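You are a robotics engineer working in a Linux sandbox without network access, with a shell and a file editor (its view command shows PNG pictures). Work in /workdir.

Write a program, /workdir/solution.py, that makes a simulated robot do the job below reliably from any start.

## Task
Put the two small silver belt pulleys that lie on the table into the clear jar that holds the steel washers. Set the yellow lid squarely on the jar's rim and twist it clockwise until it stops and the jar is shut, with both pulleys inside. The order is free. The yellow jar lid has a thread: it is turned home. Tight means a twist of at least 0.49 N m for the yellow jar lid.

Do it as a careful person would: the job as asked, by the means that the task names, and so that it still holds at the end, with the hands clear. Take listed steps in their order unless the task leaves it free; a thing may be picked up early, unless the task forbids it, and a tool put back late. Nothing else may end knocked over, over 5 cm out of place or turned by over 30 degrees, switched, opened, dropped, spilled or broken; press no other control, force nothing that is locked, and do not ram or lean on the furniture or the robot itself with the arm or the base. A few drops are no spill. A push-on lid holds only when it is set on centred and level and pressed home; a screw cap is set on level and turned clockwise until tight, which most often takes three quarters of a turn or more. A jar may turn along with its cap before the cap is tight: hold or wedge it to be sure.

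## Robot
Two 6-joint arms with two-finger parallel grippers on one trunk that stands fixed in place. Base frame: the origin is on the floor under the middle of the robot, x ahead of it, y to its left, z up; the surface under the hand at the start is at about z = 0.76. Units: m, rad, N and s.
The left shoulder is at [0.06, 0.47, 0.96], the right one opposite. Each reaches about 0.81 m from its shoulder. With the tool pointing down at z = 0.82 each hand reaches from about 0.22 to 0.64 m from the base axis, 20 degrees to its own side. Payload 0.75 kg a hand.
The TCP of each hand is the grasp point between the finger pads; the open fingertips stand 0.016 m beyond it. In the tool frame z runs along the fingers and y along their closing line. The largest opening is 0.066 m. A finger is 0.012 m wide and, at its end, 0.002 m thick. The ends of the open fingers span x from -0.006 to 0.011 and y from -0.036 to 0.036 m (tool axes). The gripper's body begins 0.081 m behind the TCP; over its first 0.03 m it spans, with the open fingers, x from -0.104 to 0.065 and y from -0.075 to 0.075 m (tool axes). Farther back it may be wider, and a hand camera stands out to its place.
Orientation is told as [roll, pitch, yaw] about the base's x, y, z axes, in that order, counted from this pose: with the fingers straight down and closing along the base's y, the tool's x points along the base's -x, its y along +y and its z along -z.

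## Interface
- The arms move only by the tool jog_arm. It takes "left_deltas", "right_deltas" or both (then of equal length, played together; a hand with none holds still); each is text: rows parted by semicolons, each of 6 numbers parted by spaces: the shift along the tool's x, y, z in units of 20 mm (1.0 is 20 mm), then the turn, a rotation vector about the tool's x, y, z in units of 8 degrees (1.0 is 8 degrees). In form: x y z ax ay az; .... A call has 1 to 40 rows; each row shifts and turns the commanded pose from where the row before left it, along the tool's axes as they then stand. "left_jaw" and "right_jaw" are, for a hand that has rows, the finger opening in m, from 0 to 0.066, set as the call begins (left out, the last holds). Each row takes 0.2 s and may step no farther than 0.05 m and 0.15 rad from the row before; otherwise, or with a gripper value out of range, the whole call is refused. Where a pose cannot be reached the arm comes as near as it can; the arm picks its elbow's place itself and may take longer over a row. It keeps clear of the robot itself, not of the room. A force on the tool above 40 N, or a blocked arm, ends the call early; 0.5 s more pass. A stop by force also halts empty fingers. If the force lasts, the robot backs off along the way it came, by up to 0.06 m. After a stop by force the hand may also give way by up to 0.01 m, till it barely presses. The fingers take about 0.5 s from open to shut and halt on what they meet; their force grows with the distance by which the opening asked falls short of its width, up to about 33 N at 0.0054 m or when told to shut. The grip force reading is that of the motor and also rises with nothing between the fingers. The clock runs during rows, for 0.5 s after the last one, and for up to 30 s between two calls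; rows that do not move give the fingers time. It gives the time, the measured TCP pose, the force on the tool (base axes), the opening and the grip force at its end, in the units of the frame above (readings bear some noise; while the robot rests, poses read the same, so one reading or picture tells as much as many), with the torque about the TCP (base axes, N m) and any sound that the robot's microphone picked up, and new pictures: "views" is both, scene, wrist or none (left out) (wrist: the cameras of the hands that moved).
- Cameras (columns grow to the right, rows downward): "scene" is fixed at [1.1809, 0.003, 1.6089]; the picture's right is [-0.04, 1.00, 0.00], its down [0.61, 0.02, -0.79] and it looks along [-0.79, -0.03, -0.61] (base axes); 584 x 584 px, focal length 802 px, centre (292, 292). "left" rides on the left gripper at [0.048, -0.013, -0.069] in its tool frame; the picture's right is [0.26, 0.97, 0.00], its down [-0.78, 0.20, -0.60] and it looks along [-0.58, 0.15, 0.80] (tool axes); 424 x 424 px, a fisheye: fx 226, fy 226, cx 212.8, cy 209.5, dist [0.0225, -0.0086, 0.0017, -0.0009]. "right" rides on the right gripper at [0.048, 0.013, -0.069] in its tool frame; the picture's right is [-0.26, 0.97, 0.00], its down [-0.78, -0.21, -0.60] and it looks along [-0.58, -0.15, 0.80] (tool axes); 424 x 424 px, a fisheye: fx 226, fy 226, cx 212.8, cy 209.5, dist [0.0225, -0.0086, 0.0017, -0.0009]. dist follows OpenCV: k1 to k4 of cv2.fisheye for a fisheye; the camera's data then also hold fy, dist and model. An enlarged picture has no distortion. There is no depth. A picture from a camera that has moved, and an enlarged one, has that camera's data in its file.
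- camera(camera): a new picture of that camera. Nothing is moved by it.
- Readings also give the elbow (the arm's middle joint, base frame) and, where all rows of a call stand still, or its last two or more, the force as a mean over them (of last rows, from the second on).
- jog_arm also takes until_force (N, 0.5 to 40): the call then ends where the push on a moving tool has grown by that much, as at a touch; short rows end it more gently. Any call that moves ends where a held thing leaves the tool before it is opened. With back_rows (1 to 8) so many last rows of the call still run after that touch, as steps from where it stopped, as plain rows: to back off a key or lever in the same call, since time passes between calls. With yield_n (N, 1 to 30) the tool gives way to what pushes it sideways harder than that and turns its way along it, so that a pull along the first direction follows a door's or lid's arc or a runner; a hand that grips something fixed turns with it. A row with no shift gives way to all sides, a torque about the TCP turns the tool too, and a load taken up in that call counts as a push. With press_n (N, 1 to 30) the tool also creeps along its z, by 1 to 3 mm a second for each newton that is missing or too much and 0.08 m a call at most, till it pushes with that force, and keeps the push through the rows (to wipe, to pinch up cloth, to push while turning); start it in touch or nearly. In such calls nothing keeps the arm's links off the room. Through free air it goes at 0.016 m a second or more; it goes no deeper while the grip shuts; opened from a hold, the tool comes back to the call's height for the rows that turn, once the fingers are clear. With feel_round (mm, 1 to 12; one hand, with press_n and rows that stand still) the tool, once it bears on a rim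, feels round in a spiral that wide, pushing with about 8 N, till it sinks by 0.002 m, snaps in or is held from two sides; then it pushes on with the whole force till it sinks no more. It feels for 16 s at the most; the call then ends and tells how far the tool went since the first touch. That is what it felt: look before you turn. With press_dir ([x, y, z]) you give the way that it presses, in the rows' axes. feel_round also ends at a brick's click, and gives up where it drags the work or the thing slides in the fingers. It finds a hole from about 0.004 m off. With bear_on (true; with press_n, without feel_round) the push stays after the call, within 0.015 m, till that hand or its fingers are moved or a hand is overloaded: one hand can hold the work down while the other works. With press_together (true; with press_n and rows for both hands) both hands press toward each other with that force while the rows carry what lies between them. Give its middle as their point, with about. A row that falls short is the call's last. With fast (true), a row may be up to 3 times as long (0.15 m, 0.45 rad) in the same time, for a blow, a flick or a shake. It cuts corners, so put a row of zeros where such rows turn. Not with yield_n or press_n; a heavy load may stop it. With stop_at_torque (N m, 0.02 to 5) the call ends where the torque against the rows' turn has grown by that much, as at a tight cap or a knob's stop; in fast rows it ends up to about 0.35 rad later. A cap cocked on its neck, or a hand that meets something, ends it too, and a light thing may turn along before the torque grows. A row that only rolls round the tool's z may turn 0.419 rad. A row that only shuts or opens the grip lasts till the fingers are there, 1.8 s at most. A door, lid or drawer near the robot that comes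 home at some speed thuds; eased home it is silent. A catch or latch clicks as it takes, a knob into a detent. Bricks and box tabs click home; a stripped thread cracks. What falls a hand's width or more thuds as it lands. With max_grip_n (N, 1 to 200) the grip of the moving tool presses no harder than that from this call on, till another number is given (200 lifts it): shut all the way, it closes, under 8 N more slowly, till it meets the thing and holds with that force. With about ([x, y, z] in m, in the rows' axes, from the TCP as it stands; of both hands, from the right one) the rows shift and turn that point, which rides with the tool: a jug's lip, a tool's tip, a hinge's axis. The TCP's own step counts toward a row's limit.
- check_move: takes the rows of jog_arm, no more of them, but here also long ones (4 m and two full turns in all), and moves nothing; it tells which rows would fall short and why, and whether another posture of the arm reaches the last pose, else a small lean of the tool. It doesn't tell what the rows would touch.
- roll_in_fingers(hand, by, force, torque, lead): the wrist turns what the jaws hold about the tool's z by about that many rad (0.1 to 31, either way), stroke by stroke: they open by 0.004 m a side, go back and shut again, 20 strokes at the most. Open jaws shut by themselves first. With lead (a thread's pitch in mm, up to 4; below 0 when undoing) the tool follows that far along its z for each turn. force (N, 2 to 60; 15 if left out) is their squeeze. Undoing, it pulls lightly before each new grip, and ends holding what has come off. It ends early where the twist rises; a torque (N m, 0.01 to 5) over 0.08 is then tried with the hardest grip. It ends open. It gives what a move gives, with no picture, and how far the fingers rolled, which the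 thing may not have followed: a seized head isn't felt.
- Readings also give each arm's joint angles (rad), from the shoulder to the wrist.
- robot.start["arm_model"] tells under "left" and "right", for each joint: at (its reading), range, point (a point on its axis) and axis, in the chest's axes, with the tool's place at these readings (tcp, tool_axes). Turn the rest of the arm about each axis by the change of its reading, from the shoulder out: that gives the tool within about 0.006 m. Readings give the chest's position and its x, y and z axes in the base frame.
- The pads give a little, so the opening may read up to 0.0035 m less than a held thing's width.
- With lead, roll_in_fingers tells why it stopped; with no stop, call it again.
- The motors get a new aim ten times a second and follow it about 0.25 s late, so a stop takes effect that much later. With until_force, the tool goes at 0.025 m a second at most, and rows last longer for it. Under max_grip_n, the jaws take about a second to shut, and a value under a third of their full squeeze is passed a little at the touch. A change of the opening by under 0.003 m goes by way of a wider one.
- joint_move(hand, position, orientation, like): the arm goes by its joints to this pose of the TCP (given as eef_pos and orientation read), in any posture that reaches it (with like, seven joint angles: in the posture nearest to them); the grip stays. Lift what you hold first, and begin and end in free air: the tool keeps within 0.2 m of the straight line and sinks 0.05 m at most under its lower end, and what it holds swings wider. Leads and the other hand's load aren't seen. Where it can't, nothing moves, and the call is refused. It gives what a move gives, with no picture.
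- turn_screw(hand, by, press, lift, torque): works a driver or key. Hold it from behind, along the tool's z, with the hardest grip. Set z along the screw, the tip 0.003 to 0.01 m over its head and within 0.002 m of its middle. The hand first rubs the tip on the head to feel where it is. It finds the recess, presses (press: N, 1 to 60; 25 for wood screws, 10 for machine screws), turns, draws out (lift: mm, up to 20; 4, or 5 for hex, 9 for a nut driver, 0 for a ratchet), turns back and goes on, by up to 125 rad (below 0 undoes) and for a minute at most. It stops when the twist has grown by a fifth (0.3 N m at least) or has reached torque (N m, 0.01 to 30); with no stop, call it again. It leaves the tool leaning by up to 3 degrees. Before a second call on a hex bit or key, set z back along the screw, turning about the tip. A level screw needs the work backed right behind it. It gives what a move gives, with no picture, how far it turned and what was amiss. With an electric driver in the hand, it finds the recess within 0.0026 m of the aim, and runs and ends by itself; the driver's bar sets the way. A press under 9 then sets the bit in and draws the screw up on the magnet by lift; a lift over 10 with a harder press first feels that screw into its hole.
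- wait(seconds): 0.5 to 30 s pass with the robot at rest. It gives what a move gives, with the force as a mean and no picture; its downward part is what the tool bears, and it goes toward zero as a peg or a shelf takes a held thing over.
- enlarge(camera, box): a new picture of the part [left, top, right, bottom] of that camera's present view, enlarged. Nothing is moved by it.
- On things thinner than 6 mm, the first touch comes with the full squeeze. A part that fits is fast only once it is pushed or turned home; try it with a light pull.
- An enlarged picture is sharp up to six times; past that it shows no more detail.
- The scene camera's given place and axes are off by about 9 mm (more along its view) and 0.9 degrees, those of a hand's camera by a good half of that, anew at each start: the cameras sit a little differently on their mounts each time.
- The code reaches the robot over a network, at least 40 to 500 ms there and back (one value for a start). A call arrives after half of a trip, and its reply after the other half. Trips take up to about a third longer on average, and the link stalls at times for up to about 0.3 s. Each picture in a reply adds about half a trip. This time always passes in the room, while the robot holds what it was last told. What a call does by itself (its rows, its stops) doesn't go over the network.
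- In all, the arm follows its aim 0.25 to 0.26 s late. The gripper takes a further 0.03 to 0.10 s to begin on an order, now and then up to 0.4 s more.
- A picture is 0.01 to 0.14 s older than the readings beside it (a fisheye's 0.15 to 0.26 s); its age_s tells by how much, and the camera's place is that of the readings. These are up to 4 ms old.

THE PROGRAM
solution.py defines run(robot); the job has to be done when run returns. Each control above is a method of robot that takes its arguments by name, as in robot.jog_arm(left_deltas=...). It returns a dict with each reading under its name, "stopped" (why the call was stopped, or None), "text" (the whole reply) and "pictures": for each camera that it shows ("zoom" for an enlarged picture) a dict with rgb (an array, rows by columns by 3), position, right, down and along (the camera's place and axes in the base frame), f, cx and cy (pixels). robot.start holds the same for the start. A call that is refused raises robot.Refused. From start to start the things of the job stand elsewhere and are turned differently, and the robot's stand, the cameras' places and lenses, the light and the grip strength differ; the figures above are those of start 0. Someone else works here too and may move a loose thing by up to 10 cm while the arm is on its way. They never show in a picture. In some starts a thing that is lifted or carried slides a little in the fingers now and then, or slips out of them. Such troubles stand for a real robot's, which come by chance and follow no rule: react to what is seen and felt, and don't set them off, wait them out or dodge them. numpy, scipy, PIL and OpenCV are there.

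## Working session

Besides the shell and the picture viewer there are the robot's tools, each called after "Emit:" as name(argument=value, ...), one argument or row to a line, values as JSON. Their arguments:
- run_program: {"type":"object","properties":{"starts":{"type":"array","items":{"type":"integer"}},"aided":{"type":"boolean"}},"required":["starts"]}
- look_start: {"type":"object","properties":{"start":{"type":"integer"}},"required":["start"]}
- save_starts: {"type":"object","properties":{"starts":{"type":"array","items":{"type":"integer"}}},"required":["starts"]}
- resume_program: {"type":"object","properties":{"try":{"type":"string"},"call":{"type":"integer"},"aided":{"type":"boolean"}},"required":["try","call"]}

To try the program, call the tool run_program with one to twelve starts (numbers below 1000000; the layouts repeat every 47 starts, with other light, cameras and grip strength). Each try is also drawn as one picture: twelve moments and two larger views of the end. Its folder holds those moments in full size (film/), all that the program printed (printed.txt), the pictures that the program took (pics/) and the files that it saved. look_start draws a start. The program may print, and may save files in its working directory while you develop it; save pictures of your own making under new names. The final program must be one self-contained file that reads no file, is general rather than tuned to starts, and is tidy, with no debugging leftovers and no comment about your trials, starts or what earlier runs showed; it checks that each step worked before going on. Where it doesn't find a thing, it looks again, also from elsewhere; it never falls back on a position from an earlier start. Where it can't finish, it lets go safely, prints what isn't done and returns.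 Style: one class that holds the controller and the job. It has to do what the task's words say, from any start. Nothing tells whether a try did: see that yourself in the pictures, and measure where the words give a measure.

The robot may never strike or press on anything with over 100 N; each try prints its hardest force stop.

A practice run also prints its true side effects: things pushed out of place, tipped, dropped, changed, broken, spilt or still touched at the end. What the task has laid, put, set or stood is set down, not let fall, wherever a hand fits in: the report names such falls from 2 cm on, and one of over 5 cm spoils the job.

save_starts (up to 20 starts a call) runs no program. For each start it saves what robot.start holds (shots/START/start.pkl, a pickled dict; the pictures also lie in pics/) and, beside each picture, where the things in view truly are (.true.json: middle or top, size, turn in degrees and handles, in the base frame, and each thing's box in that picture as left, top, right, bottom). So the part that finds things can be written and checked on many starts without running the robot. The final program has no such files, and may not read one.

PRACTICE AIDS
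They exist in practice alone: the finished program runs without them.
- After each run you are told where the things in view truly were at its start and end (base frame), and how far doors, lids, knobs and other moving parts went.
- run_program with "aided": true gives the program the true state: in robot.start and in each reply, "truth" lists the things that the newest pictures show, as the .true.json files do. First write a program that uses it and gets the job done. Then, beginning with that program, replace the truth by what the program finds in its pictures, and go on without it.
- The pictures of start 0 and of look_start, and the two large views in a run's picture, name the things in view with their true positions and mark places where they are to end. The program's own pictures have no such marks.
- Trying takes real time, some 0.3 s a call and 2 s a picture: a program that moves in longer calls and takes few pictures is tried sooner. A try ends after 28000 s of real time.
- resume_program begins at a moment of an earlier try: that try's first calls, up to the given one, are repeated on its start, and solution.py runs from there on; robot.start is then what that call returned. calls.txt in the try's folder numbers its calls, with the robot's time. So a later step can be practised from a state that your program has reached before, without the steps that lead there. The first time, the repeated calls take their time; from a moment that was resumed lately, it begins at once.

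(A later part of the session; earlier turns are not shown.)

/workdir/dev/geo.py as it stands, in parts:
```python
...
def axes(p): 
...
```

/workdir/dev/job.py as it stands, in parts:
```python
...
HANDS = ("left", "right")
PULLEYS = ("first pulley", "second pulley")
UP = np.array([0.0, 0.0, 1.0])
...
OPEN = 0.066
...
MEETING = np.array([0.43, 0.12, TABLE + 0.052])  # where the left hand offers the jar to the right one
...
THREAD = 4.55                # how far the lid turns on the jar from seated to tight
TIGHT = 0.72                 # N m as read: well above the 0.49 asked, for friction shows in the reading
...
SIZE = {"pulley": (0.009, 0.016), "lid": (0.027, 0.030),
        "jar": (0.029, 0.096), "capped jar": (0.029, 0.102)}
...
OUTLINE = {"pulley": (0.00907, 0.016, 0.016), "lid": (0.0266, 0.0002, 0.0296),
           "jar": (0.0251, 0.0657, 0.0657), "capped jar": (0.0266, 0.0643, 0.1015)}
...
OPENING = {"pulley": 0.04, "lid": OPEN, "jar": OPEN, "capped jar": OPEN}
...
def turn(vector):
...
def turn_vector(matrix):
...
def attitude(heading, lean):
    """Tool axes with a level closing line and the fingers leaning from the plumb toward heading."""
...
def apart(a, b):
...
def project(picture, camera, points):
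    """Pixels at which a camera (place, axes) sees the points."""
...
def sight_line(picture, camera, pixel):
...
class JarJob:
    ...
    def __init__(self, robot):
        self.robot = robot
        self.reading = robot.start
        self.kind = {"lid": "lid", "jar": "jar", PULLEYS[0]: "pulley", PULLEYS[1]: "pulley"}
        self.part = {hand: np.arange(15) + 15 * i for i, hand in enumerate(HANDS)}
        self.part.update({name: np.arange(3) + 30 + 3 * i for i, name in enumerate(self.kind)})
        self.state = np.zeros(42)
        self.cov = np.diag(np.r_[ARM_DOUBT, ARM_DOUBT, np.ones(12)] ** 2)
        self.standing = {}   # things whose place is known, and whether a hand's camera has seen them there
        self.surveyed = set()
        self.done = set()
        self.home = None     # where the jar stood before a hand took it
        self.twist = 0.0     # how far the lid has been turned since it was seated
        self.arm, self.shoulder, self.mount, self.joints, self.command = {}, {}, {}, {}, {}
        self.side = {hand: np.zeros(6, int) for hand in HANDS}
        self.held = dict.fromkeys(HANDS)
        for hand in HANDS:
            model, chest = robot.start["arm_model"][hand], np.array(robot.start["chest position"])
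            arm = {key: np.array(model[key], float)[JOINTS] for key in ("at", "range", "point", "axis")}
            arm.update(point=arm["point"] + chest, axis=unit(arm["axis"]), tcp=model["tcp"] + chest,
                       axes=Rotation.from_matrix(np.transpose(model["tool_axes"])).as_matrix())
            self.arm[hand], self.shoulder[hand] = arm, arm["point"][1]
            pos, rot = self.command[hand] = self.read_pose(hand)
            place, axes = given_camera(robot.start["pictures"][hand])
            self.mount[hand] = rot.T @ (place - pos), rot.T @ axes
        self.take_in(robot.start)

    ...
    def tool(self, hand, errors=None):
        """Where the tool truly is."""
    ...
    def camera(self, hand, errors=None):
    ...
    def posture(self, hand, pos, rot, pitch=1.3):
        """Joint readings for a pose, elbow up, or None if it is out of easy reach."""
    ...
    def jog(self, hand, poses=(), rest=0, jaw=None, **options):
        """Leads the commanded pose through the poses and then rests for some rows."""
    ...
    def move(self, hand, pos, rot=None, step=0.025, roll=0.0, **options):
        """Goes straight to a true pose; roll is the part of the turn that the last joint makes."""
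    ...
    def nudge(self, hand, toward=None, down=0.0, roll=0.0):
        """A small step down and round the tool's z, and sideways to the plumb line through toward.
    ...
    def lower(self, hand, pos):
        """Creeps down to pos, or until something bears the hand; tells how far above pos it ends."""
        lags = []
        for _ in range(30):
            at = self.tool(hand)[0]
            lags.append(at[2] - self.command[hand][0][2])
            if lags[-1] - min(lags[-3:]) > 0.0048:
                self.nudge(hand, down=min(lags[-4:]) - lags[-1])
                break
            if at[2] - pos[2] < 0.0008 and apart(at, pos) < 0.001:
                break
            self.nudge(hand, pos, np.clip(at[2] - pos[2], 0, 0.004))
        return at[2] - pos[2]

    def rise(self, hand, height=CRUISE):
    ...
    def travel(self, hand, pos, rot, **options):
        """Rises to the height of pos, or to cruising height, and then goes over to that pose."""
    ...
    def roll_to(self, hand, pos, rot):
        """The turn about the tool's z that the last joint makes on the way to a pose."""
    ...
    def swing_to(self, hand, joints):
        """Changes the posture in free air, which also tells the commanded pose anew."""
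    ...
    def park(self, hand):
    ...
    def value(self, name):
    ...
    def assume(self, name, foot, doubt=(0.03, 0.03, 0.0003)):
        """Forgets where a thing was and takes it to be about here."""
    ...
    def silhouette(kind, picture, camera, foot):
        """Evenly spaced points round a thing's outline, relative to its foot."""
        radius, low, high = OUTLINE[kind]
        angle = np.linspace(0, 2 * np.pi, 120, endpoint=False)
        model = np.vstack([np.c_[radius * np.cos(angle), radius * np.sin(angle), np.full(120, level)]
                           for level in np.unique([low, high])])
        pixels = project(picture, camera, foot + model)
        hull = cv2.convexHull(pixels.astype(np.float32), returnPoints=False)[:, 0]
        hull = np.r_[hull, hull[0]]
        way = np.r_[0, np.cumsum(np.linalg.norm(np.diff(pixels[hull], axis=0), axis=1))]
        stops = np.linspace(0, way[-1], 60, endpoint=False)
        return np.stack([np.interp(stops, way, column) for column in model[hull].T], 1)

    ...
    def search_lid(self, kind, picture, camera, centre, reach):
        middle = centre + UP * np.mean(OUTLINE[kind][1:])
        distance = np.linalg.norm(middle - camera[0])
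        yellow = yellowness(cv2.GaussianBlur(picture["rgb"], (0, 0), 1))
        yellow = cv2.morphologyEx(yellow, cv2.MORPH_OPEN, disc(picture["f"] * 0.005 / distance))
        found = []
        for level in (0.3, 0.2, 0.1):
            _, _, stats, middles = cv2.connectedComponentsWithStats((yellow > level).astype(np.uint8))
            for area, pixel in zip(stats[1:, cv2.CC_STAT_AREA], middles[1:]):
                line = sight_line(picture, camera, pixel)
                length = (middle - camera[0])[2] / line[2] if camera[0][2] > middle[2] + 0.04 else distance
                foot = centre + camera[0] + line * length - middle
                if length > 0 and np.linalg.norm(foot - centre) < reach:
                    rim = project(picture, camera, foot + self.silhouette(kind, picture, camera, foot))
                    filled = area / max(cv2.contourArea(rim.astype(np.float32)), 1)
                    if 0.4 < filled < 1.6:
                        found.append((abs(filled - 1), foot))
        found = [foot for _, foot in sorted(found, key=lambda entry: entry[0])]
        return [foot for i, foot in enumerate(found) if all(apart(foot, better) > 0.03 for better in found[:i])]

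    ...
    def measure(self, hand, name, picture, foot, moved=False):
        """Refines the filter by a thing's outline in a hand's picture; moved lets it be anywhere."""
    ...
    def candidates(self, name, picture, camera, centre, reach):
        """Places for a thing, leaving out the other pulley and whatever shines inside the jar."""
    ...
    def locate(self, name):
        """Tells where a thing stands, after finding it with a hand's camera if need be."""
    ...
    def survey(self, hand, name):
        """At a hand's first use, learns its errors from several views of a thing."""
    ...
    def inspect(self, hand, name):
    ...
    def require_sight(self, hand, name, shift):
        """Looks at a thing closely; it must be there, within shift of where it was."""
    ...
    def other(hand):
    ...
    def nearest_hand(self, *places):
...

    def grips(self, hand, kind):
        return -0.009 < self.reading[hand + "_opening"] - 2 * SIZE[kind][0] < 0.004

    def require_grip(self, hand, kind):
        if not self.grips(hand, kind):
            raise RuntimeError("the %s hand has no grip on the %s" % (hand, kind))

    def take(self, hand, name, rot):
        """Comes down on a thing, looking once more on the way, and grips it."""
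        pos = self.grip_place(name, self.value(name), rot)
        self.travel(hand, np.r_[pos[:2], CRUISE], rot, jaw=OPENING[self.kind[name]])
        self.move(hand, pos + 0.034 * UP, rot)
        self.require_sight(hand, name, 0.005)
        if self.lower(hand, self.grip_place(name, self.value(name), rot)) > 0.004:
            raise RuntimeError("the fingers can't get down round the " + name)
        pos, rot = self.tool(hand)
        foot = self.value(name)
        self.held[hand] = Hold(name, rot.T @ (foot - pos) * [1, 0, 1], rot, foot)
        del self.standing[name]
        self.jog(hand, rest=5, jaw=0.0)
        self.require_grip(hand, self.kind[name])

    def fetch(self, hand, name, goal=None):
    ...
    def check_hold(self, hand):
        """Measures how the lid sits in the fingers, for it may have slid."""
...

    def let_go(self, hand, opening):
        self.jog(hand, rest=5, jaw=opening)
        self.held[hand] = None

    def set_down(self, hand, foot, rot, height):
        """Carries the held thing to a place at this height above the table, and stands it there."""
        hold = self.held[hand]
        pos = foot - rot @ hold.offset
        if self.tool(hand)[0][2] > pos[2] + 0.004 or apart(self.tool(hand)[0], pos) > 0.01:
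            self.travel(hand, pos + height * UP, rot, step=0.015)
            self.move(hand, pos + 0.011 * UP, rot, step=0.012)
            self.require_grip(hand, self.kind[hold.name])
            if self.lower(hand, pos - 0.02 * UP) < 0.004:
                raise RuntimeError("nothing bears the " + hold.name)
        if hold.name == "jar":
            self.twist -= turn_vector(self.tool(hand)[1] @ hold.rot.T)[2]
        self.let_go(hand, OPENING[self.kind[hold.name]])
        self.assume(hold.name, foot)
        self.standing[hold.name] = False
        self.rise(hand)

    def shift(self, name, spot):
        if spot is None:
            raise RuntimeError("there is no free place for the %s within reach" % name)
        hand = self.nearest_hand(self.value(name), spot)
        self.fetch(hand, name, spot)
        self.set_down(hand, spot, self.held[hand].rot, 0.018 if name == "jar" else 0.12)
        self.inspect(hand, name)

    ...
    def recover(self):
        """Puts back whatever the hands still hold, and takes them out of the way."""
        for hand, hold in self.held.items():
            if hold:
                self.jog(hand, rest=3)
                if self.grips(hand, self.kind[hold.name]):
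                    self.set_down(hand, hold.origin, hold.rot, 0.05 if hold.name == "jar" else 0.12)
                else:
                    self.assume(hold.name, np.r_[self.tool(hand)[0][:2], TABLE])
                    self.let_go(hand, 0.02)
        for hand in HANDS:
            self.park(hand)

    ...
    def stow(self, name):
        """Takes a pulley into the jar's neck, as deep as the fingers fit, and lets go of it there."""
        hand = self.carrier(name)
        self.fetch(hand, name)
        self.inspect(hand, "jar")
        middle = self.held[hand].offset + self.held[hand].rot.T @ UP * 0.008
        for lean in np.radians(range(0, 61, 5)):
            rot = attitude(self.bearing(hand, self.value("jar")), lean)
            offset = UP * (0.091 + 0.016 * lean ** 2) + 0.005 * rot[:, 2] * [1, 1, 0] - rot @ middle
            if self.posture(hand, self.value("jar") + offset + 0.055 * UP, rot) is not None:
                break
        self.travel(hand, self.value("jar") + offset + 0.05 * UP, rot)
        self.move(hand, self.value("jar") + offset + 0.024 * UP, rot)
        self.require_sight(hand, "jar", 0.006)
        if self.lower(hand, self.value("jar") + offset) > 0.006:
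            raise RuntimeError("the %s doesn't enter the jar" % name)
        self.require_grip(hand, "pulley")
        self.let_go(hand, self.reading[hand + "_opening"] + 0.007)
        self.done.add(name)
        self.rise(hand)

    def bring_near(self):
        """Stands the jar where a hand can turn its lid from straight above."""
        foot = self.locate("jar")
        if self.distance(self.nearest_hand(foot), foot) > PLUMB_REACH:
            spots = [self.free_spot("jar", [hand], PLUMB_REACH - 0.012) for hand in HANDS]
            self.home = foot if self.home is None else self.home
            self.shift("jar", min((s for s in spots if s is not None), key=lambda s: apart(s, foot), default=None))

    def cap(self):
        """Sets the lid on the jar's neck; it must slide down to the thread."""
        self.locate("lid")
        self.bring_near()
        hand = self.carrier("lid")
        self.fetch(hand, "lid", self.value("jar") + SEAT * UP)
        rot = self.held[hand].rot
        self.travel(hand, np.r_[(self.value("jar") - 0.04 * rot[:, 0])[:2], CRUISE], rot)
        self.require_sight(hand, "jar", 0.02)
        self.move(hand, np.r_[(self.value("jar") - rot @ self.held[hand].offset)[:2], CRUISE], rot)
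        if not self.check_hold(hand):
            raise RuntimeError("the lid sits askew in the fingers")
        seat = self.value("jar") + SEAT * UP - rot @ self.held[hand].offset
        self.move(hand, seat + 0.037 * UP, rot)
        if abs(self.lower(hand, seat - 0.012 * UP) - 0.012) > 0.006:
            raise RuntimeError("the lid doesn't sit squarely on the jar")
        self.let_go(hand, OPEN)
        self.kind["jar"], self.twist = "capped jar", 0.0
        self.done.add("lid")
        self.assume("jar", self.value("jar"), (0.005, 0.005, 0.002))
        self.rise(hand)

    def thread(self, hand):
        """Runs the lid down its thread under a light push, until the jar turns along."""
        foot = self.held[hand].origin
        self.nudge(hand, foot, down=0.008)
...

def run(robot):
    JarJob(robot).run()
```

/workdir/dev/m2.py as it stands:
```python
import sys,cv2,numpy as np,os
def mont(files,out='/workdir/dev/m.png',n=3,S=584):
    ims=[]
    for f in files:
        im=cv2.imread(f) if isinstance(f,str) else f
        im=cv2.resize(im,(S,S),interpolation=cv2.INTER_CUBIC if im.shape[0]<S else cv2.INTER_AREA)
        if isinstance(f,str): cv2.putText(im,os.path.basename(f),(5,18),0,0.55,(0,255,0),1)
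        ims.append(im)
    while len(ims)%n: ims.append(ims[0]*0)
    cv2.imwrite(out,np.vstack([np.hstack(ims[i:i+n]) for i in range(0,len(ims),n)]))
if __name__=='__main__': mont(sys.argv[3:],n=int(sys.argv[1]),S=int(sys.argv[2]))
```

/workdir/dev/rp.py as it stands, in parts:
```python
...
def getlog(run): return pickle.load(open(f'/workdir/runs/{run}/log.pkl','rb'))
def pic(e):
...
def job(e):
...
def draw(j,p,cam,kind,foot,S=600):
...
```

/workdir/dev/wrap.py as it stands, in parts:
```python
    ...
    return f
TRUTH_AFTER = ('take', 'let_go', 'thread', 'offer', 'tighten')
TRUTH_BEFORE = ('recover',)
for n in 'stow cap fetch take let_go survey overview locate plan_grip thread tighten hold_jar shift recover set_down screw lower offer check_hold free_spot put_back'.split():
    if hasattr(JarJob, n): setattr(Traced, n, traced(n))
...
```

View /workdir/dev/m.png

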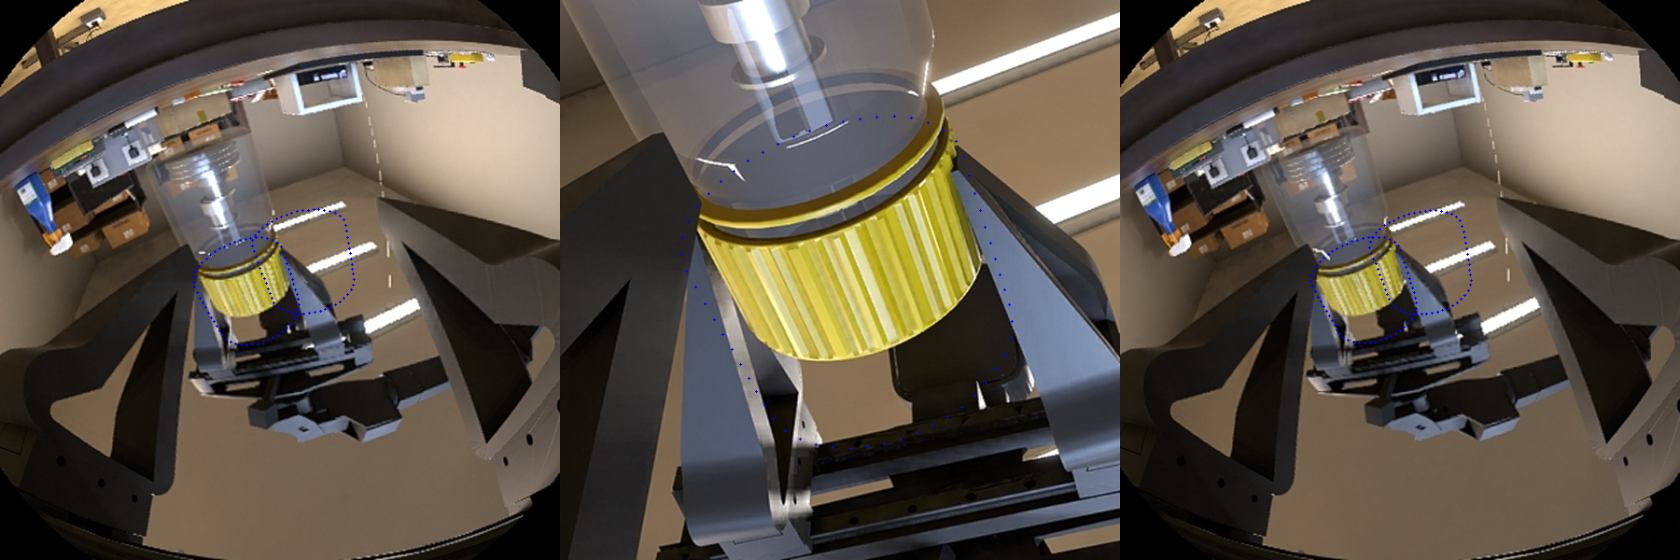

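```bash
cd /workdir/dev && cat > edl.py <<'E'
class Ed:
    def __init__(e,f='job.py'): e.f=f; e.s=open(f).read()
    def rep(e,a,b,cnt=1):
        assert e.s.count(a)==cnt,(a,e.s.count(a)); e.s=e.s.replace(a,b)
    def between(e,a,b,new):
        i=e.s.index(a); k=e.s.index(b,i); e.s=e.s[:i]+new+e.s[k:]
    def save(e): open(e.f,'w').write(e.s)
E
cat > ed2.py <<'E'
from edl import Ed
e=Ed(); rep,between=e.rep,e.between
between('''        """Evenly spaced points round a thing's outline''','''        way = np.r_[0''','''        """Evenly spaced points along a thing's outline, relative to its foot.
        From below, that is the top and the sides of the lid's near wall."""
        radius, low, high = OUTLINE[kind]
        eye = camera[0] - foot
        below = eye[2] < high
        half = np.arccos(min(radius / apart(eye, 0), 0.9)) if below else np.pi
        angle = np.arctan2(eye[1], eye[0]) + np.linspace(-half, half, 120, endpoint=False)
        model = np.vstack([np.c_[radius * np.cos(angle), radius * np.sin(angle), np.full(120, level)]
                           for level in np.unique([low, high])])
        pixels = project(picture, camera, foot + model)
        hull = cv2.convexHull(pixels.astype(np.float32), returnPoints=False)[:, 0]
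        hull = np.r_[0, 120:240, 119] if below else np.r_[hull, hull[0]]
''')
between('''                length = (middle - camera[0])[2]''','''        found = [foot for _, foot in sorted(found''','''                above = camera[0][2] > middle[2] + 0.04
                length = (middle - camera[0])[2] / line[2] if above else distance
                foot = centre + camera[0] + line * length - middle
                if length > 0 and np.linalg.norm(foot - centre) < reach:
                    rim = project(picture, camera, foot + self.silhouette(kind, picture, camera, foot))
                    shape = cv2.moments(rim.astype(np.float32))
                    filled = area / max(shape["m00"], 1)
                    if not above:
                        centroid = np.array([shape["m10"], shape["m01"]]) / max(shape["m00"], 1)
                        foot = foot + (line - sight_line(picture, camera, centroid)) * length
                    if 0.4 < filled < 1.6:
                        found.append((abs(filled - 1), foot))
''')
rep('''            if at[2] - pos[2] < 0.0008 and apart(at, pos) < 0.001:
''','''            if at[2] - pos[2] < (0.0008 if apart(at, pos) < 0.0012 else -0.001):
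''')
between('''    def grips(''','''    def take(''','''    def require_grip(self, hand, kind):
        if not -0.008 < self.reading[hand + "_opening"] - 2 * OUTLINE[kind][0] < 0.006:
            raise RuntimeError("the %s hand has no proper grip on the %s" % (hand, kind))

''')
between('''    def let_go(''','''    def shift(''','''    def let_go(self, hand, opening):
        hold = self.held[hand]
        if hold.name == "jar":
            self.excess = turn_vector(turn(UP * self.excess) @ hold.rot @ self.tool(hand)[1].T)[2]
        self.held[hand] = None
        self.jog(hand, rest=5, jaw=opening)

    def set_down(self, hand, foot, height):
        """Carries the held thing to a place at this height above the table, and stands it there.
        A jar that has turned along with its lid is turned back."""
        hold = self.held[hand]
        rot = turn(UP * self.excess) @ hold.rot if "thread" in self.done else hold.rot
        pos = foot - rot @ hold.offset
        if self.tool(hand)[0][2] > pos[2] + 0.004 or apart(self.tool(hand)[0], pos) > 0.01:
            self.travel(hand, pos + height * UP, rot)
            self.move(hand, pos + 0.011 * UP, rot, step=0.015)
            if self.lower(hand, pos - 0.02 * UP) < 0.004:
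                raise RuntimeError("nothing bears the " + hold.name)
        self.assume(hold.name, foot)
        self.standing[hold.name] = False
        self.let_go(hand, OPENING[self.kind[hold.name]])
        self.rise(hand)

''')
rep('''self.set_down(hand, spot, self.held[hand].rot, 0.018''','''self.set_down(hand, spot, 0.018''')
rep('''                if self.grips(hand, self.kind[hold.name]):
                    self.set_down(hand, hold.origin, hold.rot, 0.05''','''                if self.reading[hand + "_opening"] > 0.008:
                    self.set_down(hand, hold.origin, 0.05''')
rep('''        self.twist = 0.0     # how far the lid has been turned since it was seated
''','''        self.excess = 0.0    # how much farther the lid has been turned than its thread takes
''')
rep('''self.kind["jar"], self.twist = "capped jar", 0.0''','''self.kind["jar"], self.excess = "capped jar", -THREAD''')
rep('0.091 + 0.016 * lean ** 2','0.093 + 0.014 * lean ** 2')
rep('"_opening"] + 0.007)','"_opening"] + 0.006)')
between('''    def thread(''','''def run(robot):''','''    def take_capped(self, spin):
        """Grips the lid on the jar from straight above; tells with which hand."""
        hand = self.nearest_hand(self.locate("jar"))
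        self.survey(hand, "jar")
        self.inspect(hand, "jar")
        self.take(hand, "jar", attitude(self.bearing(hand, self.value("jar")), 0) @ turn(UP * spin))
        return hand

    def thread(self):
        """Runs the lid down its thread under a light push, until the jar turns along."""
        hand = self.take_capped(-2.8)
        foot = self.held[hand].origin
        self.nudge(hand, foot, down=0.007)
        for _ in range(14):
            self.nudge(hand, foot, down=0.0002, roll=0.35)
        self.nudge(hand, down=-0.007)
        self.require_grip(hand, "lid")

    def offer(self, hand):
        """Lifts the jar by its lid to where the other hand can come at it level; tells that hand's axes."""
        foot = MEETING * [1, np.sign(self.shoulder[hand][1]), 1]
        bearing = self.bearing(self.other(hand), foot)
        pos = foot + UP * self.held[hand].offset[2]
        rots = [attitude(bearing + spin, 0) for spin in (0, np.pi)]
        self.travel(hand, pos, max(rots, key=lambda rot: self.roll_to(hand, pos, rot)))
        self.require_grip(hand, "lid")
        self.assume("jar", foot + self.tool(hand)[0] - pos, (0.006, 0.006, 0.003))
        return attitude(bearing, np.pi / 2)

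    def hold_jar(self, holder, level):
        """Brings the open fingers round the offered jar, looking at it on the way, and grips it."""
        def place(back, up=0.0):
            return self.value("jar") + (0.036 + up) * UP - back * level[:, 2]

        self.swing_to(holder, self.posture(holder, place(0.11, 0.04), level, pitch=-0.8))
        for back in (0.07, 0.05, 0.0):
            self.require_sight(holder, "jar", 0.08)
            self.move(holder, place(back), level, step=0.012, jaw=OPEN)
        self.jog(holder, rest=5, jaw=0.0)
        self.require_grip(holder, "capped jar")

    def wring(self, hand, holder):
        """Turns the lid in small steps until both hands feel that it is tight."""
        twists = [0.0]
        while np.mean(twists[-2:]) < TIGHT:
            if len(twists) > 60:
                raise RuntimeError("the lid doesn't get tight")
            if abs(self.joints[hand][5]) > 2.9:
                self.jog(holder, rest=5, jaw=OPEN)
                self.nudge(hand, roll=-1.5)
                self.jog(holder, rest=5, jaw=0.0)
                twists.append(0.0)
            self.nudge(hand, roll=0.07 if twists[-1] < 0.35 else 0.03)
            twists.append((self.reading[hand + "_wrist_torque"][2] - self.reading[holder + "_wrist_torque"][2]) / 2)
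        self.nudge(hand, roll=-0.06)

    def tighten(self):
        hand = next((hand for hand in HANDS if self.held[hand]), None) or self.take_capped(1 + self.excess / 2)
        holder = self.other(hand)
        level = self.offer(hand)
        try:
            self.hold_jar(holder, level)
            self.wring(hand, holder)
            self.done.add("tight")
        finally:
            self.standing.pop("jar", None)
            self.jog(holder, rest=5, jaw=OPEN)
            self.move(holder, self.tool(holder)[0] - 0.13 * level[:, 2] + 0.015 * UP)
            self.park(holder)
        self.check_hold(hand)
        self.set_down(hand, self.held[hand].origin, 0.05)

    def put_back(self):
        if apart(self.locate("jar"), self.home) > 0.015:
            self.shift("jar", self.home)

    def attempt(self, name, step):
        """Tries a step a few times, tidying up after each failure; tells if it is done."""
        for failures in range(5):
            try:
                if failures:
                    self.recover()
                if name not in self.done:
                    step()
                    self.done.add(name)
                break
            except (RuntimeError, self.robot.Refused) as trouble:
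                print("Trouble:", trouble)
        return name in self.done

    def run(self):
        steps = [("ready", self.prepare, "the arms aren't ready"),
                 (PULLEYS[0], lambda: self.stow(PULLEYS[0]), "the first pulley isn't in the jar"),
                 (PULLEYS[1], lambda: self.stow(PULLEYS[1]), "the second pulley isn't in the jar"),
                 ("lid", self.cap, "the lid isn't on the jar"),
                 ("thread", self.thread, "the lid isn't screwed down"),
                 ("tight", self.tighten, "the lid isn't tight"),
                 ("home", self.put_back, "the jar isn't seen standing in its place")]
        for name, step, _ in steps:
            if not self.attempt(name, step):
                break
        self.attempt("clear", self.recover)
        lacks = [lack for name, _, lack in steps if name not in self.done]
        print("Not done: " + "; ".join(lacks) if lacks else "Done: both pulleys are in the jar and its lid is tight.")


''')
rep('''            self.home = foot if self.home is None else self.home
''','')
rep('''        del self.standing[name]
''','''        del self.standing[name]
        if name == "jar" and self.home is None:
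            self.home = foot
''')
e.save()
E
python3 ed2.py; sed -i "s/check_hold free_spot put_back'/check_hold free_spot put_back wring'/; s/'offer', 'tighten')/'offer', 'hold_jar', 'wring')/" wrap.py; cat > t_side.py <<'E'
from rp import *
log=getlog('018_start3'); ims=[]
for i,e in enumerate(log):
    if e[0]=='camera' and e[1]['camera']=='right' and i>100:
        j=job(e);p=pic(e);cam=j.camera('right'); c=j.candidates('jar',p,cam,j.value('jar'),0.14); z=pic(log[i+1])
        ims+=[draw(j,p,cam,'capped jar',c),draw(j,z,cam,'capped jar',c[0])]
        for q in (p,z):
            j=job(e); print(i,j.measure('right','jar',q,c[0]),j.value('jar'),j.tool('right')[1].T@(j.value('jar')-j.tool('right')[0]),(j.value('right')[:9]*1000).round())
mont(ims[:2]+ims[-1:],n=3,S=560)
E
python3 t_side.py
```

```text
172 True [0.4452 0.1207 0.8129] [ 0.0325 -0.0398  0.0849] [ 16.   1.   2. -53.   3.   3.  -5.  -0.  -0.]
172 True [0.4438 0.1179 0.8184] [ 0.0355 -0.0377  0.0793] [ 15.   0.   0. -47. -29. -10.  -5.   1.  -2.]
235 True [0.4435 0.1188 0.8135] [ 0.037  -0.0391  0.0809] [ 15.   0.   1. -52. -11. -21.  -5.   0.  -1.]
235 True [0.4452 0.1198 0.8187] [ 0.034  -0.0412  0.0827] [ 15.   1.   1. -52. -26. -23.  -5.   0.  -2.]
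343 True [0.4431 0.1178 0.8144] [ 0.0385 -0.0393  0.0792] [ 15.  -0.  -0. -50. -22. -11.  -5.   1.  -1.]
343 True [0.4434 0.1178 0.8136] [ 0.0386 -0.0402  0.0793] [ 15.  -0.   0. -50. -20.  -2.  -5.   1.  -1.]
405 True [0.4442 0.1183 0.8155] [ 0.0364 -0.0431  0.081 ] [ 16.   0.   0. -56. -19. -20.  -5.   1.  -1.]
405 True [0.4438 0.1176 0.8178] [ 0.0369 -0.0432  0.0794] [ 16.   0.  -0. -55. -31. -18.  -5.   1.  -2.]
```

View /workdir/dev/m.png

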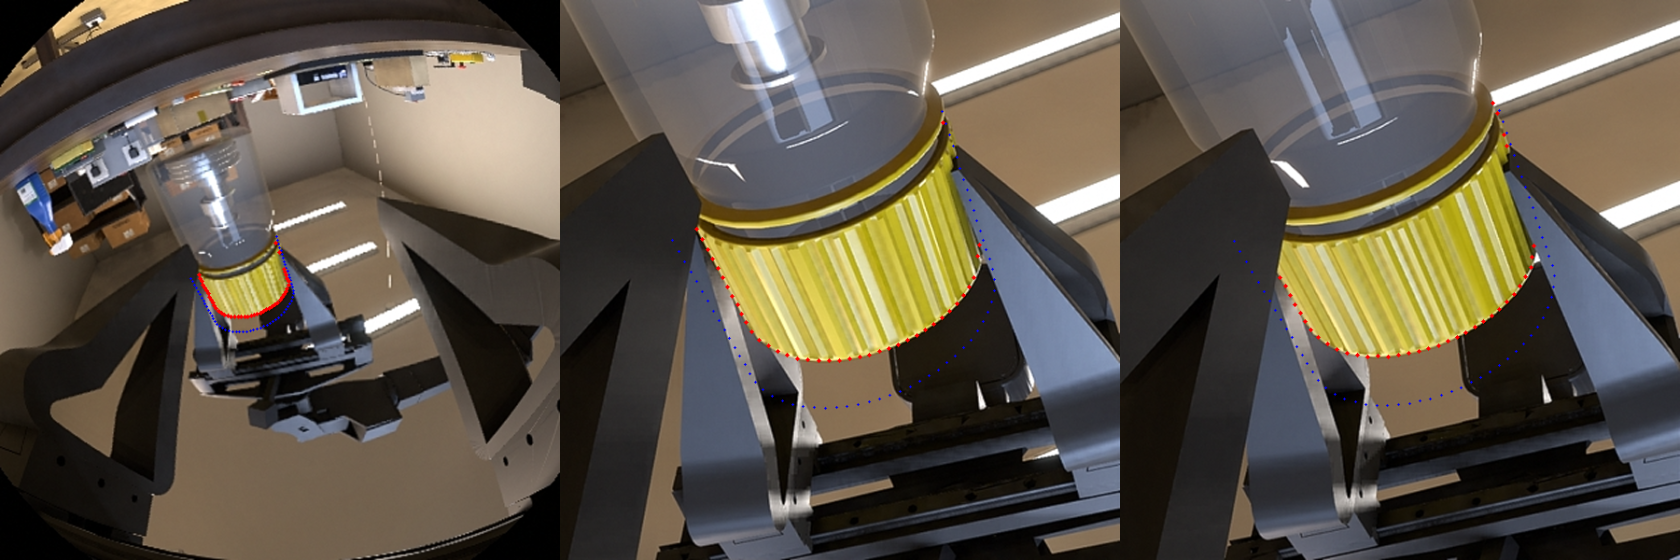

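```bash
cd /workdir/dev && python3 - <<'E'
from edl import Ed
e=Ed()
e.rep('''        below = eye[2] < high
        half = np.arccos(min(radius / apart(eye, 0), 0.9)) if below else np.pi
''','''        below, half = eye[2] < high, np.pi
        if below:
            low, half = high - SIZE["lid"][1], np.arccos(min(radius / apart(eye, 0), 0.9))
''')
e.save()
E
python3 t_side.py | head -3; cat job.py wrap.py > ../solution.py
```

```text
172 True [0.4459 0.1211 0.8111] [ 0.0319 -0.0404  0.0863] [ 16.   1.   2. -52.  13.   6.  -6.  -0.   0.]
172 True [0.4464 0.1182 0.8203] [ 0.033  -0.0377  0.082 ] [ 14.   1.   0. -37. -28. -30.  -6.   1.  -3.]
235 True [0.4455 0.1211 0.8094] [ 0.0339 -0.0409  0.0863] [ 15.   1.   2. -53.  16. -16.  -6.  -0.   1.]
```

Emit:
run_program(
  starts=[2,3,22,12],
  aided=true,
)

```text
start 2: the program ran to its end; ended at 587 s after 381 calls; force stops 0; side effects: none; picture: runs/019_start2/film.png
truly, at the start (base frame, m): belt pulley middle [0.341, 0.1, 0.768], turned -154.0 degrees; washer jar middle [0.466, 0.022, 0.808], turned 50.0 degrees; belt pulley middle [0.399, 0.12, 0.768], turned 87.0 degrees; yellow jar lid middle [0.41, -0.07, 0.775], turned -90.0 degrees; steel washer middle [0.467, 0.023, 0.774], turned 110.0 degrees; steel washer middle [0.466, 0.022, 0.771], turned 90.0 degrees; steel washer middle [0.467, 0.023, 0.768], turned 70.0 degrees; steel washer middle [0.466, 0.022, 0.765], turned 50.0 degrees; eraser middle [0.55, -0.22, 0.766], turned -110.0 degrees; yellow sticky flag middle [0.624, -0.018, 0.76], turned 138.0 degrees; small screwdriver middle [0.663, -0.094, 0.767], turned -53.0 degrees
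truly, at the end (base frame, m): belt pulley middle [0.43, 0.062, 0.784], turned -156.0 degrees; washer jar middle [0.423, 0.075, 0.808], turned 50.0 degrees; belt pulley middle [0.42, 0.08, 0.784], turned 11.0 degrees; sponge middle [0.57, -0.52, 0.776]; flux remover bottle middle [0.58, -0.68, 0.872], turned 110.0 degrees; marker pen middle [0.56, -0.35, 0.769], turned -78.0 degrees; yellow sticky flag middle [0.585, 0.248, 0.777], turned 85.0 degrees; eraser middle [0.55, -0.22, 0.766], turned -110.0 degrees
truly, parts that move: cardboard box lid turns from 0 (shut) to 150 (open) degrees: -0 at the start, -0 to -0 on the way, -0 at the end
Trouble: the second pulley has moved
Trouble: the lid doesn't sit squarely on the jar
Trouble: the lid doesn't sit squarely on the jar
Trouble: the lid doesn't sit squarely on the jar
Trouble: the lid doesn't sit squarely on the jar
Trouble: the lid doesn't sit squarely on the jar
Not done: the lid isn't on the jar; the lid isn't screwed down; the lid isn't tight; the jar isn't seen standing in its place

start 3: the program ran to its end; ended at 407 s after 310 calls; force stops 0; side effects: jar tipped; jar was pushed out of place; picture: runs/019_start3/film.png
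truly, at the start (base frame, m): belt pulley middle [0.431, 0.699, 0.768], turned -162.0 degrees; washer jar middle [0.502, 0.44, 0.808], turned 19.0 degrees; belt pulley middle [0.537, 0.624, 0.768], turned -55.0 degrees; steel washer middle [0.503, 0.44, 0.774], turned 79.0 degrees; yellow jar lid middle [0.622, 0.523, 0.775], turned -45.0 degrees
truly, at the end (base frame, m): washer jar middle [0.447, 0.322, 0.028], turned 163.0 degrees
truly, parts that move: cardboard box lid turns from 0 (shut) to 150 (open) degrees: -0 at the start, -0 to -0 on the way, -0 at the end
Trouble: the second pulley has moved
Trouble: stopped in row 8 (left hand): the held thing left the tool; the commanded pose is now the measured one
Trouble: the jar is nowhere to be seen
Trouble: the jar is nowhere to be seen
Trouble: the jar is nowhere to be seen
Trouble: the jar is nowhere to be seen
Not done: the lid isn't tight; the jar isn't seen standing in its place

start 22: the program ran to its end; ended at 256 s after 215 calls; force stops 0; side effects: none; picture: runs/019_start22/film.png
truly, at the start (base frame, m): belt pulley middle [0.622, -0.504, 0.768], turned 74.0 degrees; washer jar middle [0.42, -0.532, 0.808], turned 162.0 degrees; belt pulley middle [0.641, -0.366, 0.768], turned 20.0 degrees; steel washer middle [0.419, -0.531, 0.774], turned -138.0 degrees; steel washer middle [0.42, -0.532, 0.771], turned -158.0 degrees; steel washer middle [0.419, -0.531, 0.768], turned -178.0 degrees; steel washer middle [0.42, -0.532, 0.765], turned 162.0 degrees
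truly, at the end (base frame, m): belt pulley middle [0.421, -0.531, 0.783], turned 65.0 degrees; washer jar middle [0.422, -0.532, 0.808], turned 161.0 degrees; belt pulley middle [0.434, -0.538, 0.791], turned 31.0 degrees; yellow jar lid middle [0.422, -0.532, 0.845], turned -35.0 degrees; steel washer middle [0.42, -0.53, 0.774], turned -139.0 degrees; steel washer middle [0.421, -0.531, 0.771], turned -159.0 degrees; steel washer middle [0.421, -0.531, 0.768], turned -179.0 degrees; steel washer middle [0.422, -0.532, 0.765], turned 161.0 degrees
truly, parts that move: cardboard box lid turns from 0 (shut) to 150 (open) degrees: -0 at the start, -0 to -0 on the way, -0 at the end
Done: both pulleys are in the jar and its lid is tight.

start 12: the program ran to its end; ended at 447 s after 380 calls; force stops 0; side effects: none; picture: runs/019_start12/film.png
truly, at the start (base frame, m): belt pulley middle [0.541, 0.188, 0.768], turned 104.0 degrees; washer jar middle [0.475, -0.084, 0.808], turned 110.0 degrees; belt pulley middle [0.358, 0.172, 0.768], turned -15.0 degrees; yellow jar lid middle [0.46, -0.17, 0.775], turned -90.0 degrees; steel washer middle [0.475, -0.083, 0.774], turned 170.0 degrees; steel washer middle [0.475, -0.083, 0.768], turned 130.0 degrees; yellow sticky flag middle [0.635, 0.148, 0.777], turned 85.0 degrees; eraser middle [0.6, -0.32, 0.766], turned -110.0 degrees; yellow sticky flag middle [0.699, 0.131, 0.779], turned 178.0 degrees
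truly, at the end (base frame, m): belt pulley middle [0.404, 0.058, 0.794], turned 78.0 degrees; washer jar middle [0.39, 0.059, 0.808], turned 109.0 degrees; belt pulley middle [0.391, 0.06, 0.784], turned -54.0 degrees; marker pen middle [0.61, -0.45, 0.769], turned -78.0 degrees; eraser middle [0.6, -0.32, 0.766], turned -110.0 degrees; yellow jar lid middle [0.469, -0.165, 0.775], turned -97.0 degrees; sponge middle [0.62, -0.62, 0.776]
truly, parts that move: cardboard box lid turns from 0 (shut) to 150 (open) degrees: -0 at the start, -0 to -0 on the way, -0 at the end; control box power switch turns from -9 (shut) to 9 (open) degrees: 9 at the start, 9 to 9 on the way, 9 at the end
Trouble: the right hand can't reach far enough
Trouble: the right hand can't reach far enough
Trouble: the right hand can't reach far enough
Trouble: the right hand can't reach far enough
Trouble: the right hand can't reach far enough
Not done: the lid isn't on the jar; the lid isn't screwed down; the lid isn't tight; the jar isn't seen standing in its place
```

```bash
cd /workdir; sed -n '/> tighten/,$p' runs/019_start22/trace.txt | cut -c1-165 | head -62; echo; grep -n -A32 -m1 '> check_hold' runs/019_start2/trace.txt | cut -c1-165
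```

```text
168 190.6 > tighten
168 190.6 > offer right
169 192.8    mv r err [-0.2  0.5 -2.7] [ 0.4235 -0.5281  0.9023] z[-0.4  0.4] F[-0.6, -0.6, -12.3] T[-0.01, -0.39, -0.06] o0.0509
170 197.2    mv r err [-1.3  0.3 -4.9] [ 0.4287 -0.1197  0.9022] z[-0.3 -0.6] F[-15.9, -14.7, -4.9] T[0.29, -0.14, -0.09] o0.0509
      TRUTH pulley [0.424, -0.12, 0.833] y101 t50 | pulley [0.437, -0.118, 0.842] y66 t50 | jar [0.424, -0.12, 0.858] y-163 t1 | lid [0.425, -0.119, 0.895] y17 t1 |
171 197.2 > hold_jar left
174 201.3    see l jar zoom  True [ 0.4317 -0.119   0.8076] rel [ 9.4  3.7 -3. ]
175 204.1    mv l err [ 1.  -0.4 -2.8] [ 0.3955 -0.0601  0.8408] z[ 30.1 -48.7] F[-8.7, 11.4, 8.6] T[-0.38, -0.12, 0.05] o0.0661
177 204.1    see l jar zoom  True [ 0.4301 -0.1191  0.8072] rel [-3.2 -0.3 -1.1]
178 206.3    mv l err [-0.3 -0.9 -2.1] [ 0.4032 -0.0776  0.8411] z[ 30.4 -48.6] F[-6.7, 13.8, 8.1] T[-0.33, -0.21, -0.1] o0.0661
180 206.3    see l jar zoom  True [ 0.4301 -0.1183  0.8072] rel [0.  1.1 0.4]
181 209.2    mv l err [-1.   0.5 -4. ] [ 0.4291 -0.1177  0.8392] z[ 30.5 -48.5] F[-10.8, 14.9, 8.3] T[-0.31, -0.2, 0.04] o0.0661
       [ 0.4299 -0.1176  0.8391] z[ 30.6 -48.4] F[-6.1, 8.9, 6.3] T[-0.29, -0.08, 0.07] o0.0549
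      TRUTH pulley [0.424, -0.119, 0.833] y101 t52 | pulley [0.438, -0.117, 0.841] y67 t52 | jar [0.425, -0.118, 0.859] y-163 t1 | lid [0.426, -0.118, 0.895] y17 t1 
183 211.2 > wring right left
184 212.6    nd r  lag -9.9 [ 0.4296 -0.1182  0.9025] z[-0.4 -0.4] F[-0.5, -0.6, -0.3] T[0.23, 0.05, 0.23] o0.0509 -0.16
185 213.6    nd r  lag -10.1 [ 0.4295 -0.1183  0.9023] z[-0.4 -0.5] F[-0.7, -0.6, 1.0] T[0.24, 0.07, 0.43] o0.0509 -0.3
186 214.6    nd r  lag -12.1 [ 0.429  -0.1179  0.9003] z[-0.3 -0.5] F[9.9, 9.1, 4.1] T[-0.08, 0.47, 0.46] o0.0509 -0.31
187 215.6    nd r  lag -12.6 [ 0.4286 -0.1184  0.8998] z[-0.4 -0.5] F[-2.5, -1.8, -2.5] T[0.52, -0.26, 0.52] o0.0509 -0.41
188 216.6    nd r  lag -12.5 [ 0.4282 -0.1187  0.8999] z[-0.5 -0.6] F[-9.6, -10.4, -3.4] T[0.5, -0.27, 0.59] o0.0509 -0.45
189 217.6    nd r  lag -12.6 [ 0.4283 -0.1187  0.8998] z[-0.5 -0.7] F[7.2, 5.9, 4.1] T[-0.12, 0.44, 0.65] o0.0509 -0.55
190 218.5    nd r  lag -12.8 [ 0.4283 -0.1186  0.8996] z[-0.3 -0.6] F[6.6, 5.4, 2.8] T[-0.09, 0.46, 0.71] o0.0509 -0.59
191 219.6    nd r  lag -13.2 [ 0.4285 -0.1184  0.8992] z[-0.2 -0.6] F[4.1, 2.7, -1.0] T[-0.03, -0.06, 0.8] o0.0509 -0.6
192 220.6    nd r  lag -13.2 [ 0.428  -0.1187  0.8992] z[-0.4 -0.8] F[-3.2, -4.2, -1.9] T[0.16, 0.07, 0.87] o0.0509 -0.7
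193 221.6    nd r  lag -13.2 [ 0.428  -0.1187  0.8992] z[-0.4 -0.8] F[-3.2, -1.6, -2.3] T[-0.19, -0.04, 0.04] o0.0509 -0.09
      TRUTH pulley [0.423, -0.119, 0.83] y101 t52 | pulley [0.437, -0.117, 0.838] y67 t52 | jar [0.424, -0.119, 0.855] y-163 t1 | lid [0.424, -0.118, 0.892] y1 t1 |
196 226.1    mv l err [-0.1 -0.2  0.7] [ 0.3606 -0.0079  0.8514] z[ 30.2 -48.7] F[6.5, -11.1, -12.3] T[0.32, 0.26, 0.1] o0.0660
197 228.5    mv l err [0.4 0.6 2.6] [ 0.3609 -0.0072  0.9476] z[ 30.2 -48.7] F[5.8, -11.4, -11.1] T[-0.34, -0.18, 0.06] o0.0660
198 232.0 > check_hold right
199 232.0    see r jar fish  True [ 0.4284 -0.1195  0.8045] rel [0.5 0.7 0.5]
      = check_hold True
199 232.0 > set_down right [ 0.4231 -0.5317  0.7599] 0.05
200 236.8    mv r err [ 2.2 -0.8 -3.6] [ 0.4243 -0.533   0.9009] z[-0.2 -0. ] F[-14.7, 4.3, -3.3] T[-0.1, -0.34, -0.05] o0.0509
201 238.4    mv r err [-0.6 -0.2 -2. ] [ 0.4216 -0.5324  0.8634] z[-0.3 -0.2] F[3.0, -0.9, 5.9] T[0.17, 0.37, -0.03] o0.0509
201 238.4 > lower right [ 0.4222 -0.5322  0.8344]
202 239.3    nd r [-0.5 -0.3 25.4] lag -1.8 [ 0.4216 -0.5324  0.8599] z[ 0.1 -0.3] F[3.6, -1.1, 4.9] T[0.1, 0.35, 0.02] o0.0509 -0.02
203 240.3    nd r [-0.3 -0.  20.8] lag -2.4 [ 0.4218 -0.5322  0.8553] z[-0.  -0.3] F[3.0, -0.7, 4.3] T[0.1, 0.35, 0.05] o0.0509 -0.02
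204 241.3    nd r [ 0.   0.1 17.4] lag -1.8 [ 0.4222 -0.5321  0.8519] z[-0.  -0.3] F[0.9, -2.2, 5.0] T[0.09, 0.4, 0.05] o0.0509 0.0
205 242.3    nd r [ 0.3  0.  17.1] lag 1.8 [ 0.4225 -0.5322  0.8515] z[ 0.1 -0.3] F[3.0, -1.4, 16.3] T[0.26, 0.66, -0.01] o0.0509 0.0
206 243.3    nd r [ 1.3 -0.3 16.8] lag 5.5 [ 0.4235 -0.5324  0.8512] z[ 0.6 -0.4] F[0.9, -1.1, 23.0] T[0.35, 0.87, 0.06] o0.0509 -0.03
207 244.3    nd r  lag -2.2 [ 0.4236 -0.5323  0.8515] z[ 0.5 -0.4] F[-8.9, 2.0, 5.2] T[-0.04, -0.53, 0.08] o0.0509 -0.03
      = lower 0.01679698247924133
207 244.3 > let_go right 0.066
       [ 0.4234 -0.5322  0.8506] z[ 0.3 -0.3] F[-4.9, 0.2, 2.6] T[-0.03, -0.32, 0.02] o0.0659
      TRUTH pulley [0.421, -0.531, 0.783] y65 t52 | pulley [0.434, -0.538, 0.791] y31 t52 | jar [0.422, -0.532, 0.808] y161 t0 | lid [0.422, -0.532, 0.845] y-35 t0 |
210 248.5    mv r err [ 1.1 -1.2 -2. ] [ 0.4244 -0.5334  0.903 ] z[ 0.1 -0.4] F[-1.7, -0.7, -9.7] T[0.01, -0.38, -0.05] o0.0659
210 248.5 > put_back
210 248.5 > locate jar
211 252.5    mv r err [ 1.8 -0.2 -0.9] [ 0.4249 -0.5319  0.9641] z[-0.1  0. ] F[-0.7, -0.6, -9.1] T[-0.18, -0.39, 0.0] o0.0659
213 252.5    see r jar zoom  True [ 0.4234 -0.5326  0.7596] rel [ 0.2 -0.8 -1.8]
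213 252.5 > survey right jar
      errors [  3.  -3.   1. -25. -21. -51.  -2.   2.   1.   5.   4.  -1.  14.   4.   2.]
213 252.5 > recover
      TRUTH pulley [0.421, -0.531, 0.783] y65 t52 | pulley [0.434, -0.538, 0.791] y31 t52 | jar [0.422, -0.532, 0.808] y161 t0 | lid [0.422, -0.532, 0.845] y-35 t0 |

232:153 216.9 > check_hold left
233-154 216.9    see l lid fish  True [0.4123 0.0748 0.877 ] rel [ 0.5 -0.2  0.7]
234-      = check_hold True
235-155 219.3    mv l err [ 0.7  1.3 -3.5] [0.4091 0.0761 0.8922] z[ 25.5 -13.6] F[-0.9, -0.3, 4.4] T[0.36, 0.12, 0.1] o0.0522
236-155 219.3 > lower left [0.4084 0.0748 0.8467]
237-156 220.4    nd l [ 0.1  0.4 42.1] lag -3.7 [0.4085 0.0752 0.8888] z[ 25.5 -13.7] F[1.0, -0.7, 6.4] T[0.3, 0.21, 0.11] o0.0522 0.0
238-157 221.7    nd l [-1.  -0.1 39.1] lag -2.8 [0.4074 0.0747 0.8858] z[ 25.5 -13.7] F[2.6, -1.7, 5.8] T[0.32, 0.21, 0.13] o0.0522 -0.03
239-158 222.9    nd l [-0.6 -0.6 36.5] lag -1.6 [0.4078 0.0742 0.8832] z[ 25.6 -13.8] F[1.8, -1.4, 8.1] T[0.3, 0.22, 0.1] o0.0522 0.02
240-159 224.1    nd l [ 0.1 -1.1 36.1] lag 1.9 [0.4085 0.0737 0.8828] z[ 25.9 -14.1] F[1.3, -3.0, 8.5] T[0.32, 0.08, 0.16] o0.0522 0.03
241-160 225.3    nd l [ 1.1 -1.8 35.7] lag 5.8 [0.4095 0.073  0.8824] z[ 26.2 -14.5] F[1.1, -2.0, 11.8] T[0.33, 0.04, 0.15] o0.0522 -0.01
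242-161 226.4    nd l  lag -2.7 [0.4091 0.0735 0.8825] z[ 26.  -14.3] F[-3.5, 3.4, 4.8] T[-0.29, -0.5, -0.15] o0.0522 -0.01
243-      = lower 0.035742984977021885
244-161 226.4 !! cap RuntimeError("the lid doesn't sit squarely on the jar")
245-161 226.4 > recover
246-      TRUTH pulley [0.431, 0.062, 0.784] y-157 t91 | pulley [0.42, 0.081, 0.784] y11 t179 | jar [0.424, 0.075, 0.808] y50 t1 | lid [0.422, 0.075, 0.871] y-91 t1 
247-163 228.8 > set_down left [ 0.397  -0.0716  0.7595] 0.12
248-164 230.3    mv l err [-1.3 -0.2  0.4] [0.4077 0.0737 0.9054] z[ 25.8 -14.4] F[-0.4, 0.0, -7.8] T[-0.26, -0.21, -0.12] o0.0522
249-165 232.8    mv l err [-3.2  0.3 -4.8] [ 0.3907 -0.0697  0.9012] z[ 25.4 -13.5] F[-11.1, 21.4, -1.5] T[-0.24, -0.23, -0.12] o0.0522
250-166 235.4    mv l err [-0.3  4.3 -7. ] [ 0.3936 -0.0657  0.7901] z[ 25.4 -13.4] F[0.7, -2.7, 5.3] T[0.31, 0.16, 0.13] o0.0522
251-166 235.4 > lower left [ 0.3939 -0.07    0.766 ]
252-167 236.8    nd l [-0.   4.8 19.6] lag -9.1 [ 0.3939 -0.0652  0.7856] z[ 25.5 -13.3] F[-5.0, 12.5, 5.8] T[0.29, 0.13, 0.18] o0.0522 -0.03
253-168 238.1    nd l [ 0.2  1.3 19.4] lag -5.6 [ 0.3941 -0.0687  0.7854] z[ 25.6 -14.3] F[-2.0, 4.3, 7.3] T[0.32, 0.14, 0.2] o0.0522 0.04
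254-169 239.3    nd l [ 0.9  0.2 19.3] lag -1.9 [ 0.3948 -0.0698  0.7853] z[ 25.7 -14.6] F[-7.9, 15.7, 10.2] T[0.58, 0.09, 0.15] o0.0522 0.01
255-170 240.5    nd l  lag -8.8 [ 0.3946 -0.07    0.7853] z[ 25.5 -14.7] F[-6.2, 12.8, 4.7] T[-0.21, -0.21, -0.2] o0.0522 0.03
256-      = lower 0.01926325138809204
257-170 240.5 > let_go left 0.066
258-       [ 0.3945 -0.0698  0.7856] z[ 25.5 -14.7] F[-6.2, 11.3, 0.3] T[-0.3, -0.13, -0.13] o0.0661
259-      TRUTH pulley [0.43, 0.062, 0.784] y-157 t90 | pulley [0.42, 0.081, 0.784] y11 t180 | jar [0.423, 0.075, 0.808] y51 t0 | lid [0.41, -0.07, 0.775] y-91 t0 |
260-173 247.0    mv l err [ 0.9  0.6 -0.2] [ 0.3954 -0.0693  0.9048] z[ 25.5 -14.7] F[0.6, 1.0, -7.6] T[-0.35, -0.13, -0.07] o0.0661
261-174 248.9    mv l err [-0.3  0.8 -0.9] [ 0.3952 -0.0685  0.9441] z[ 25.5 -14.5] F[-0.9, -0.9, -8.5] T[-0.29, -0.24, -0.06] o0.0661
262-175 251.5 > cap
263-175 251.5 > locate lid
264-176 256.1    mv r err [-0.3 -1.1 -0.2] [ 0.3967 -0.0727  0.9648] z[-0.  0.] F[-14.7, -18.4, -5.5] T[0.25, -0.35, -0.03] o0.0660
```

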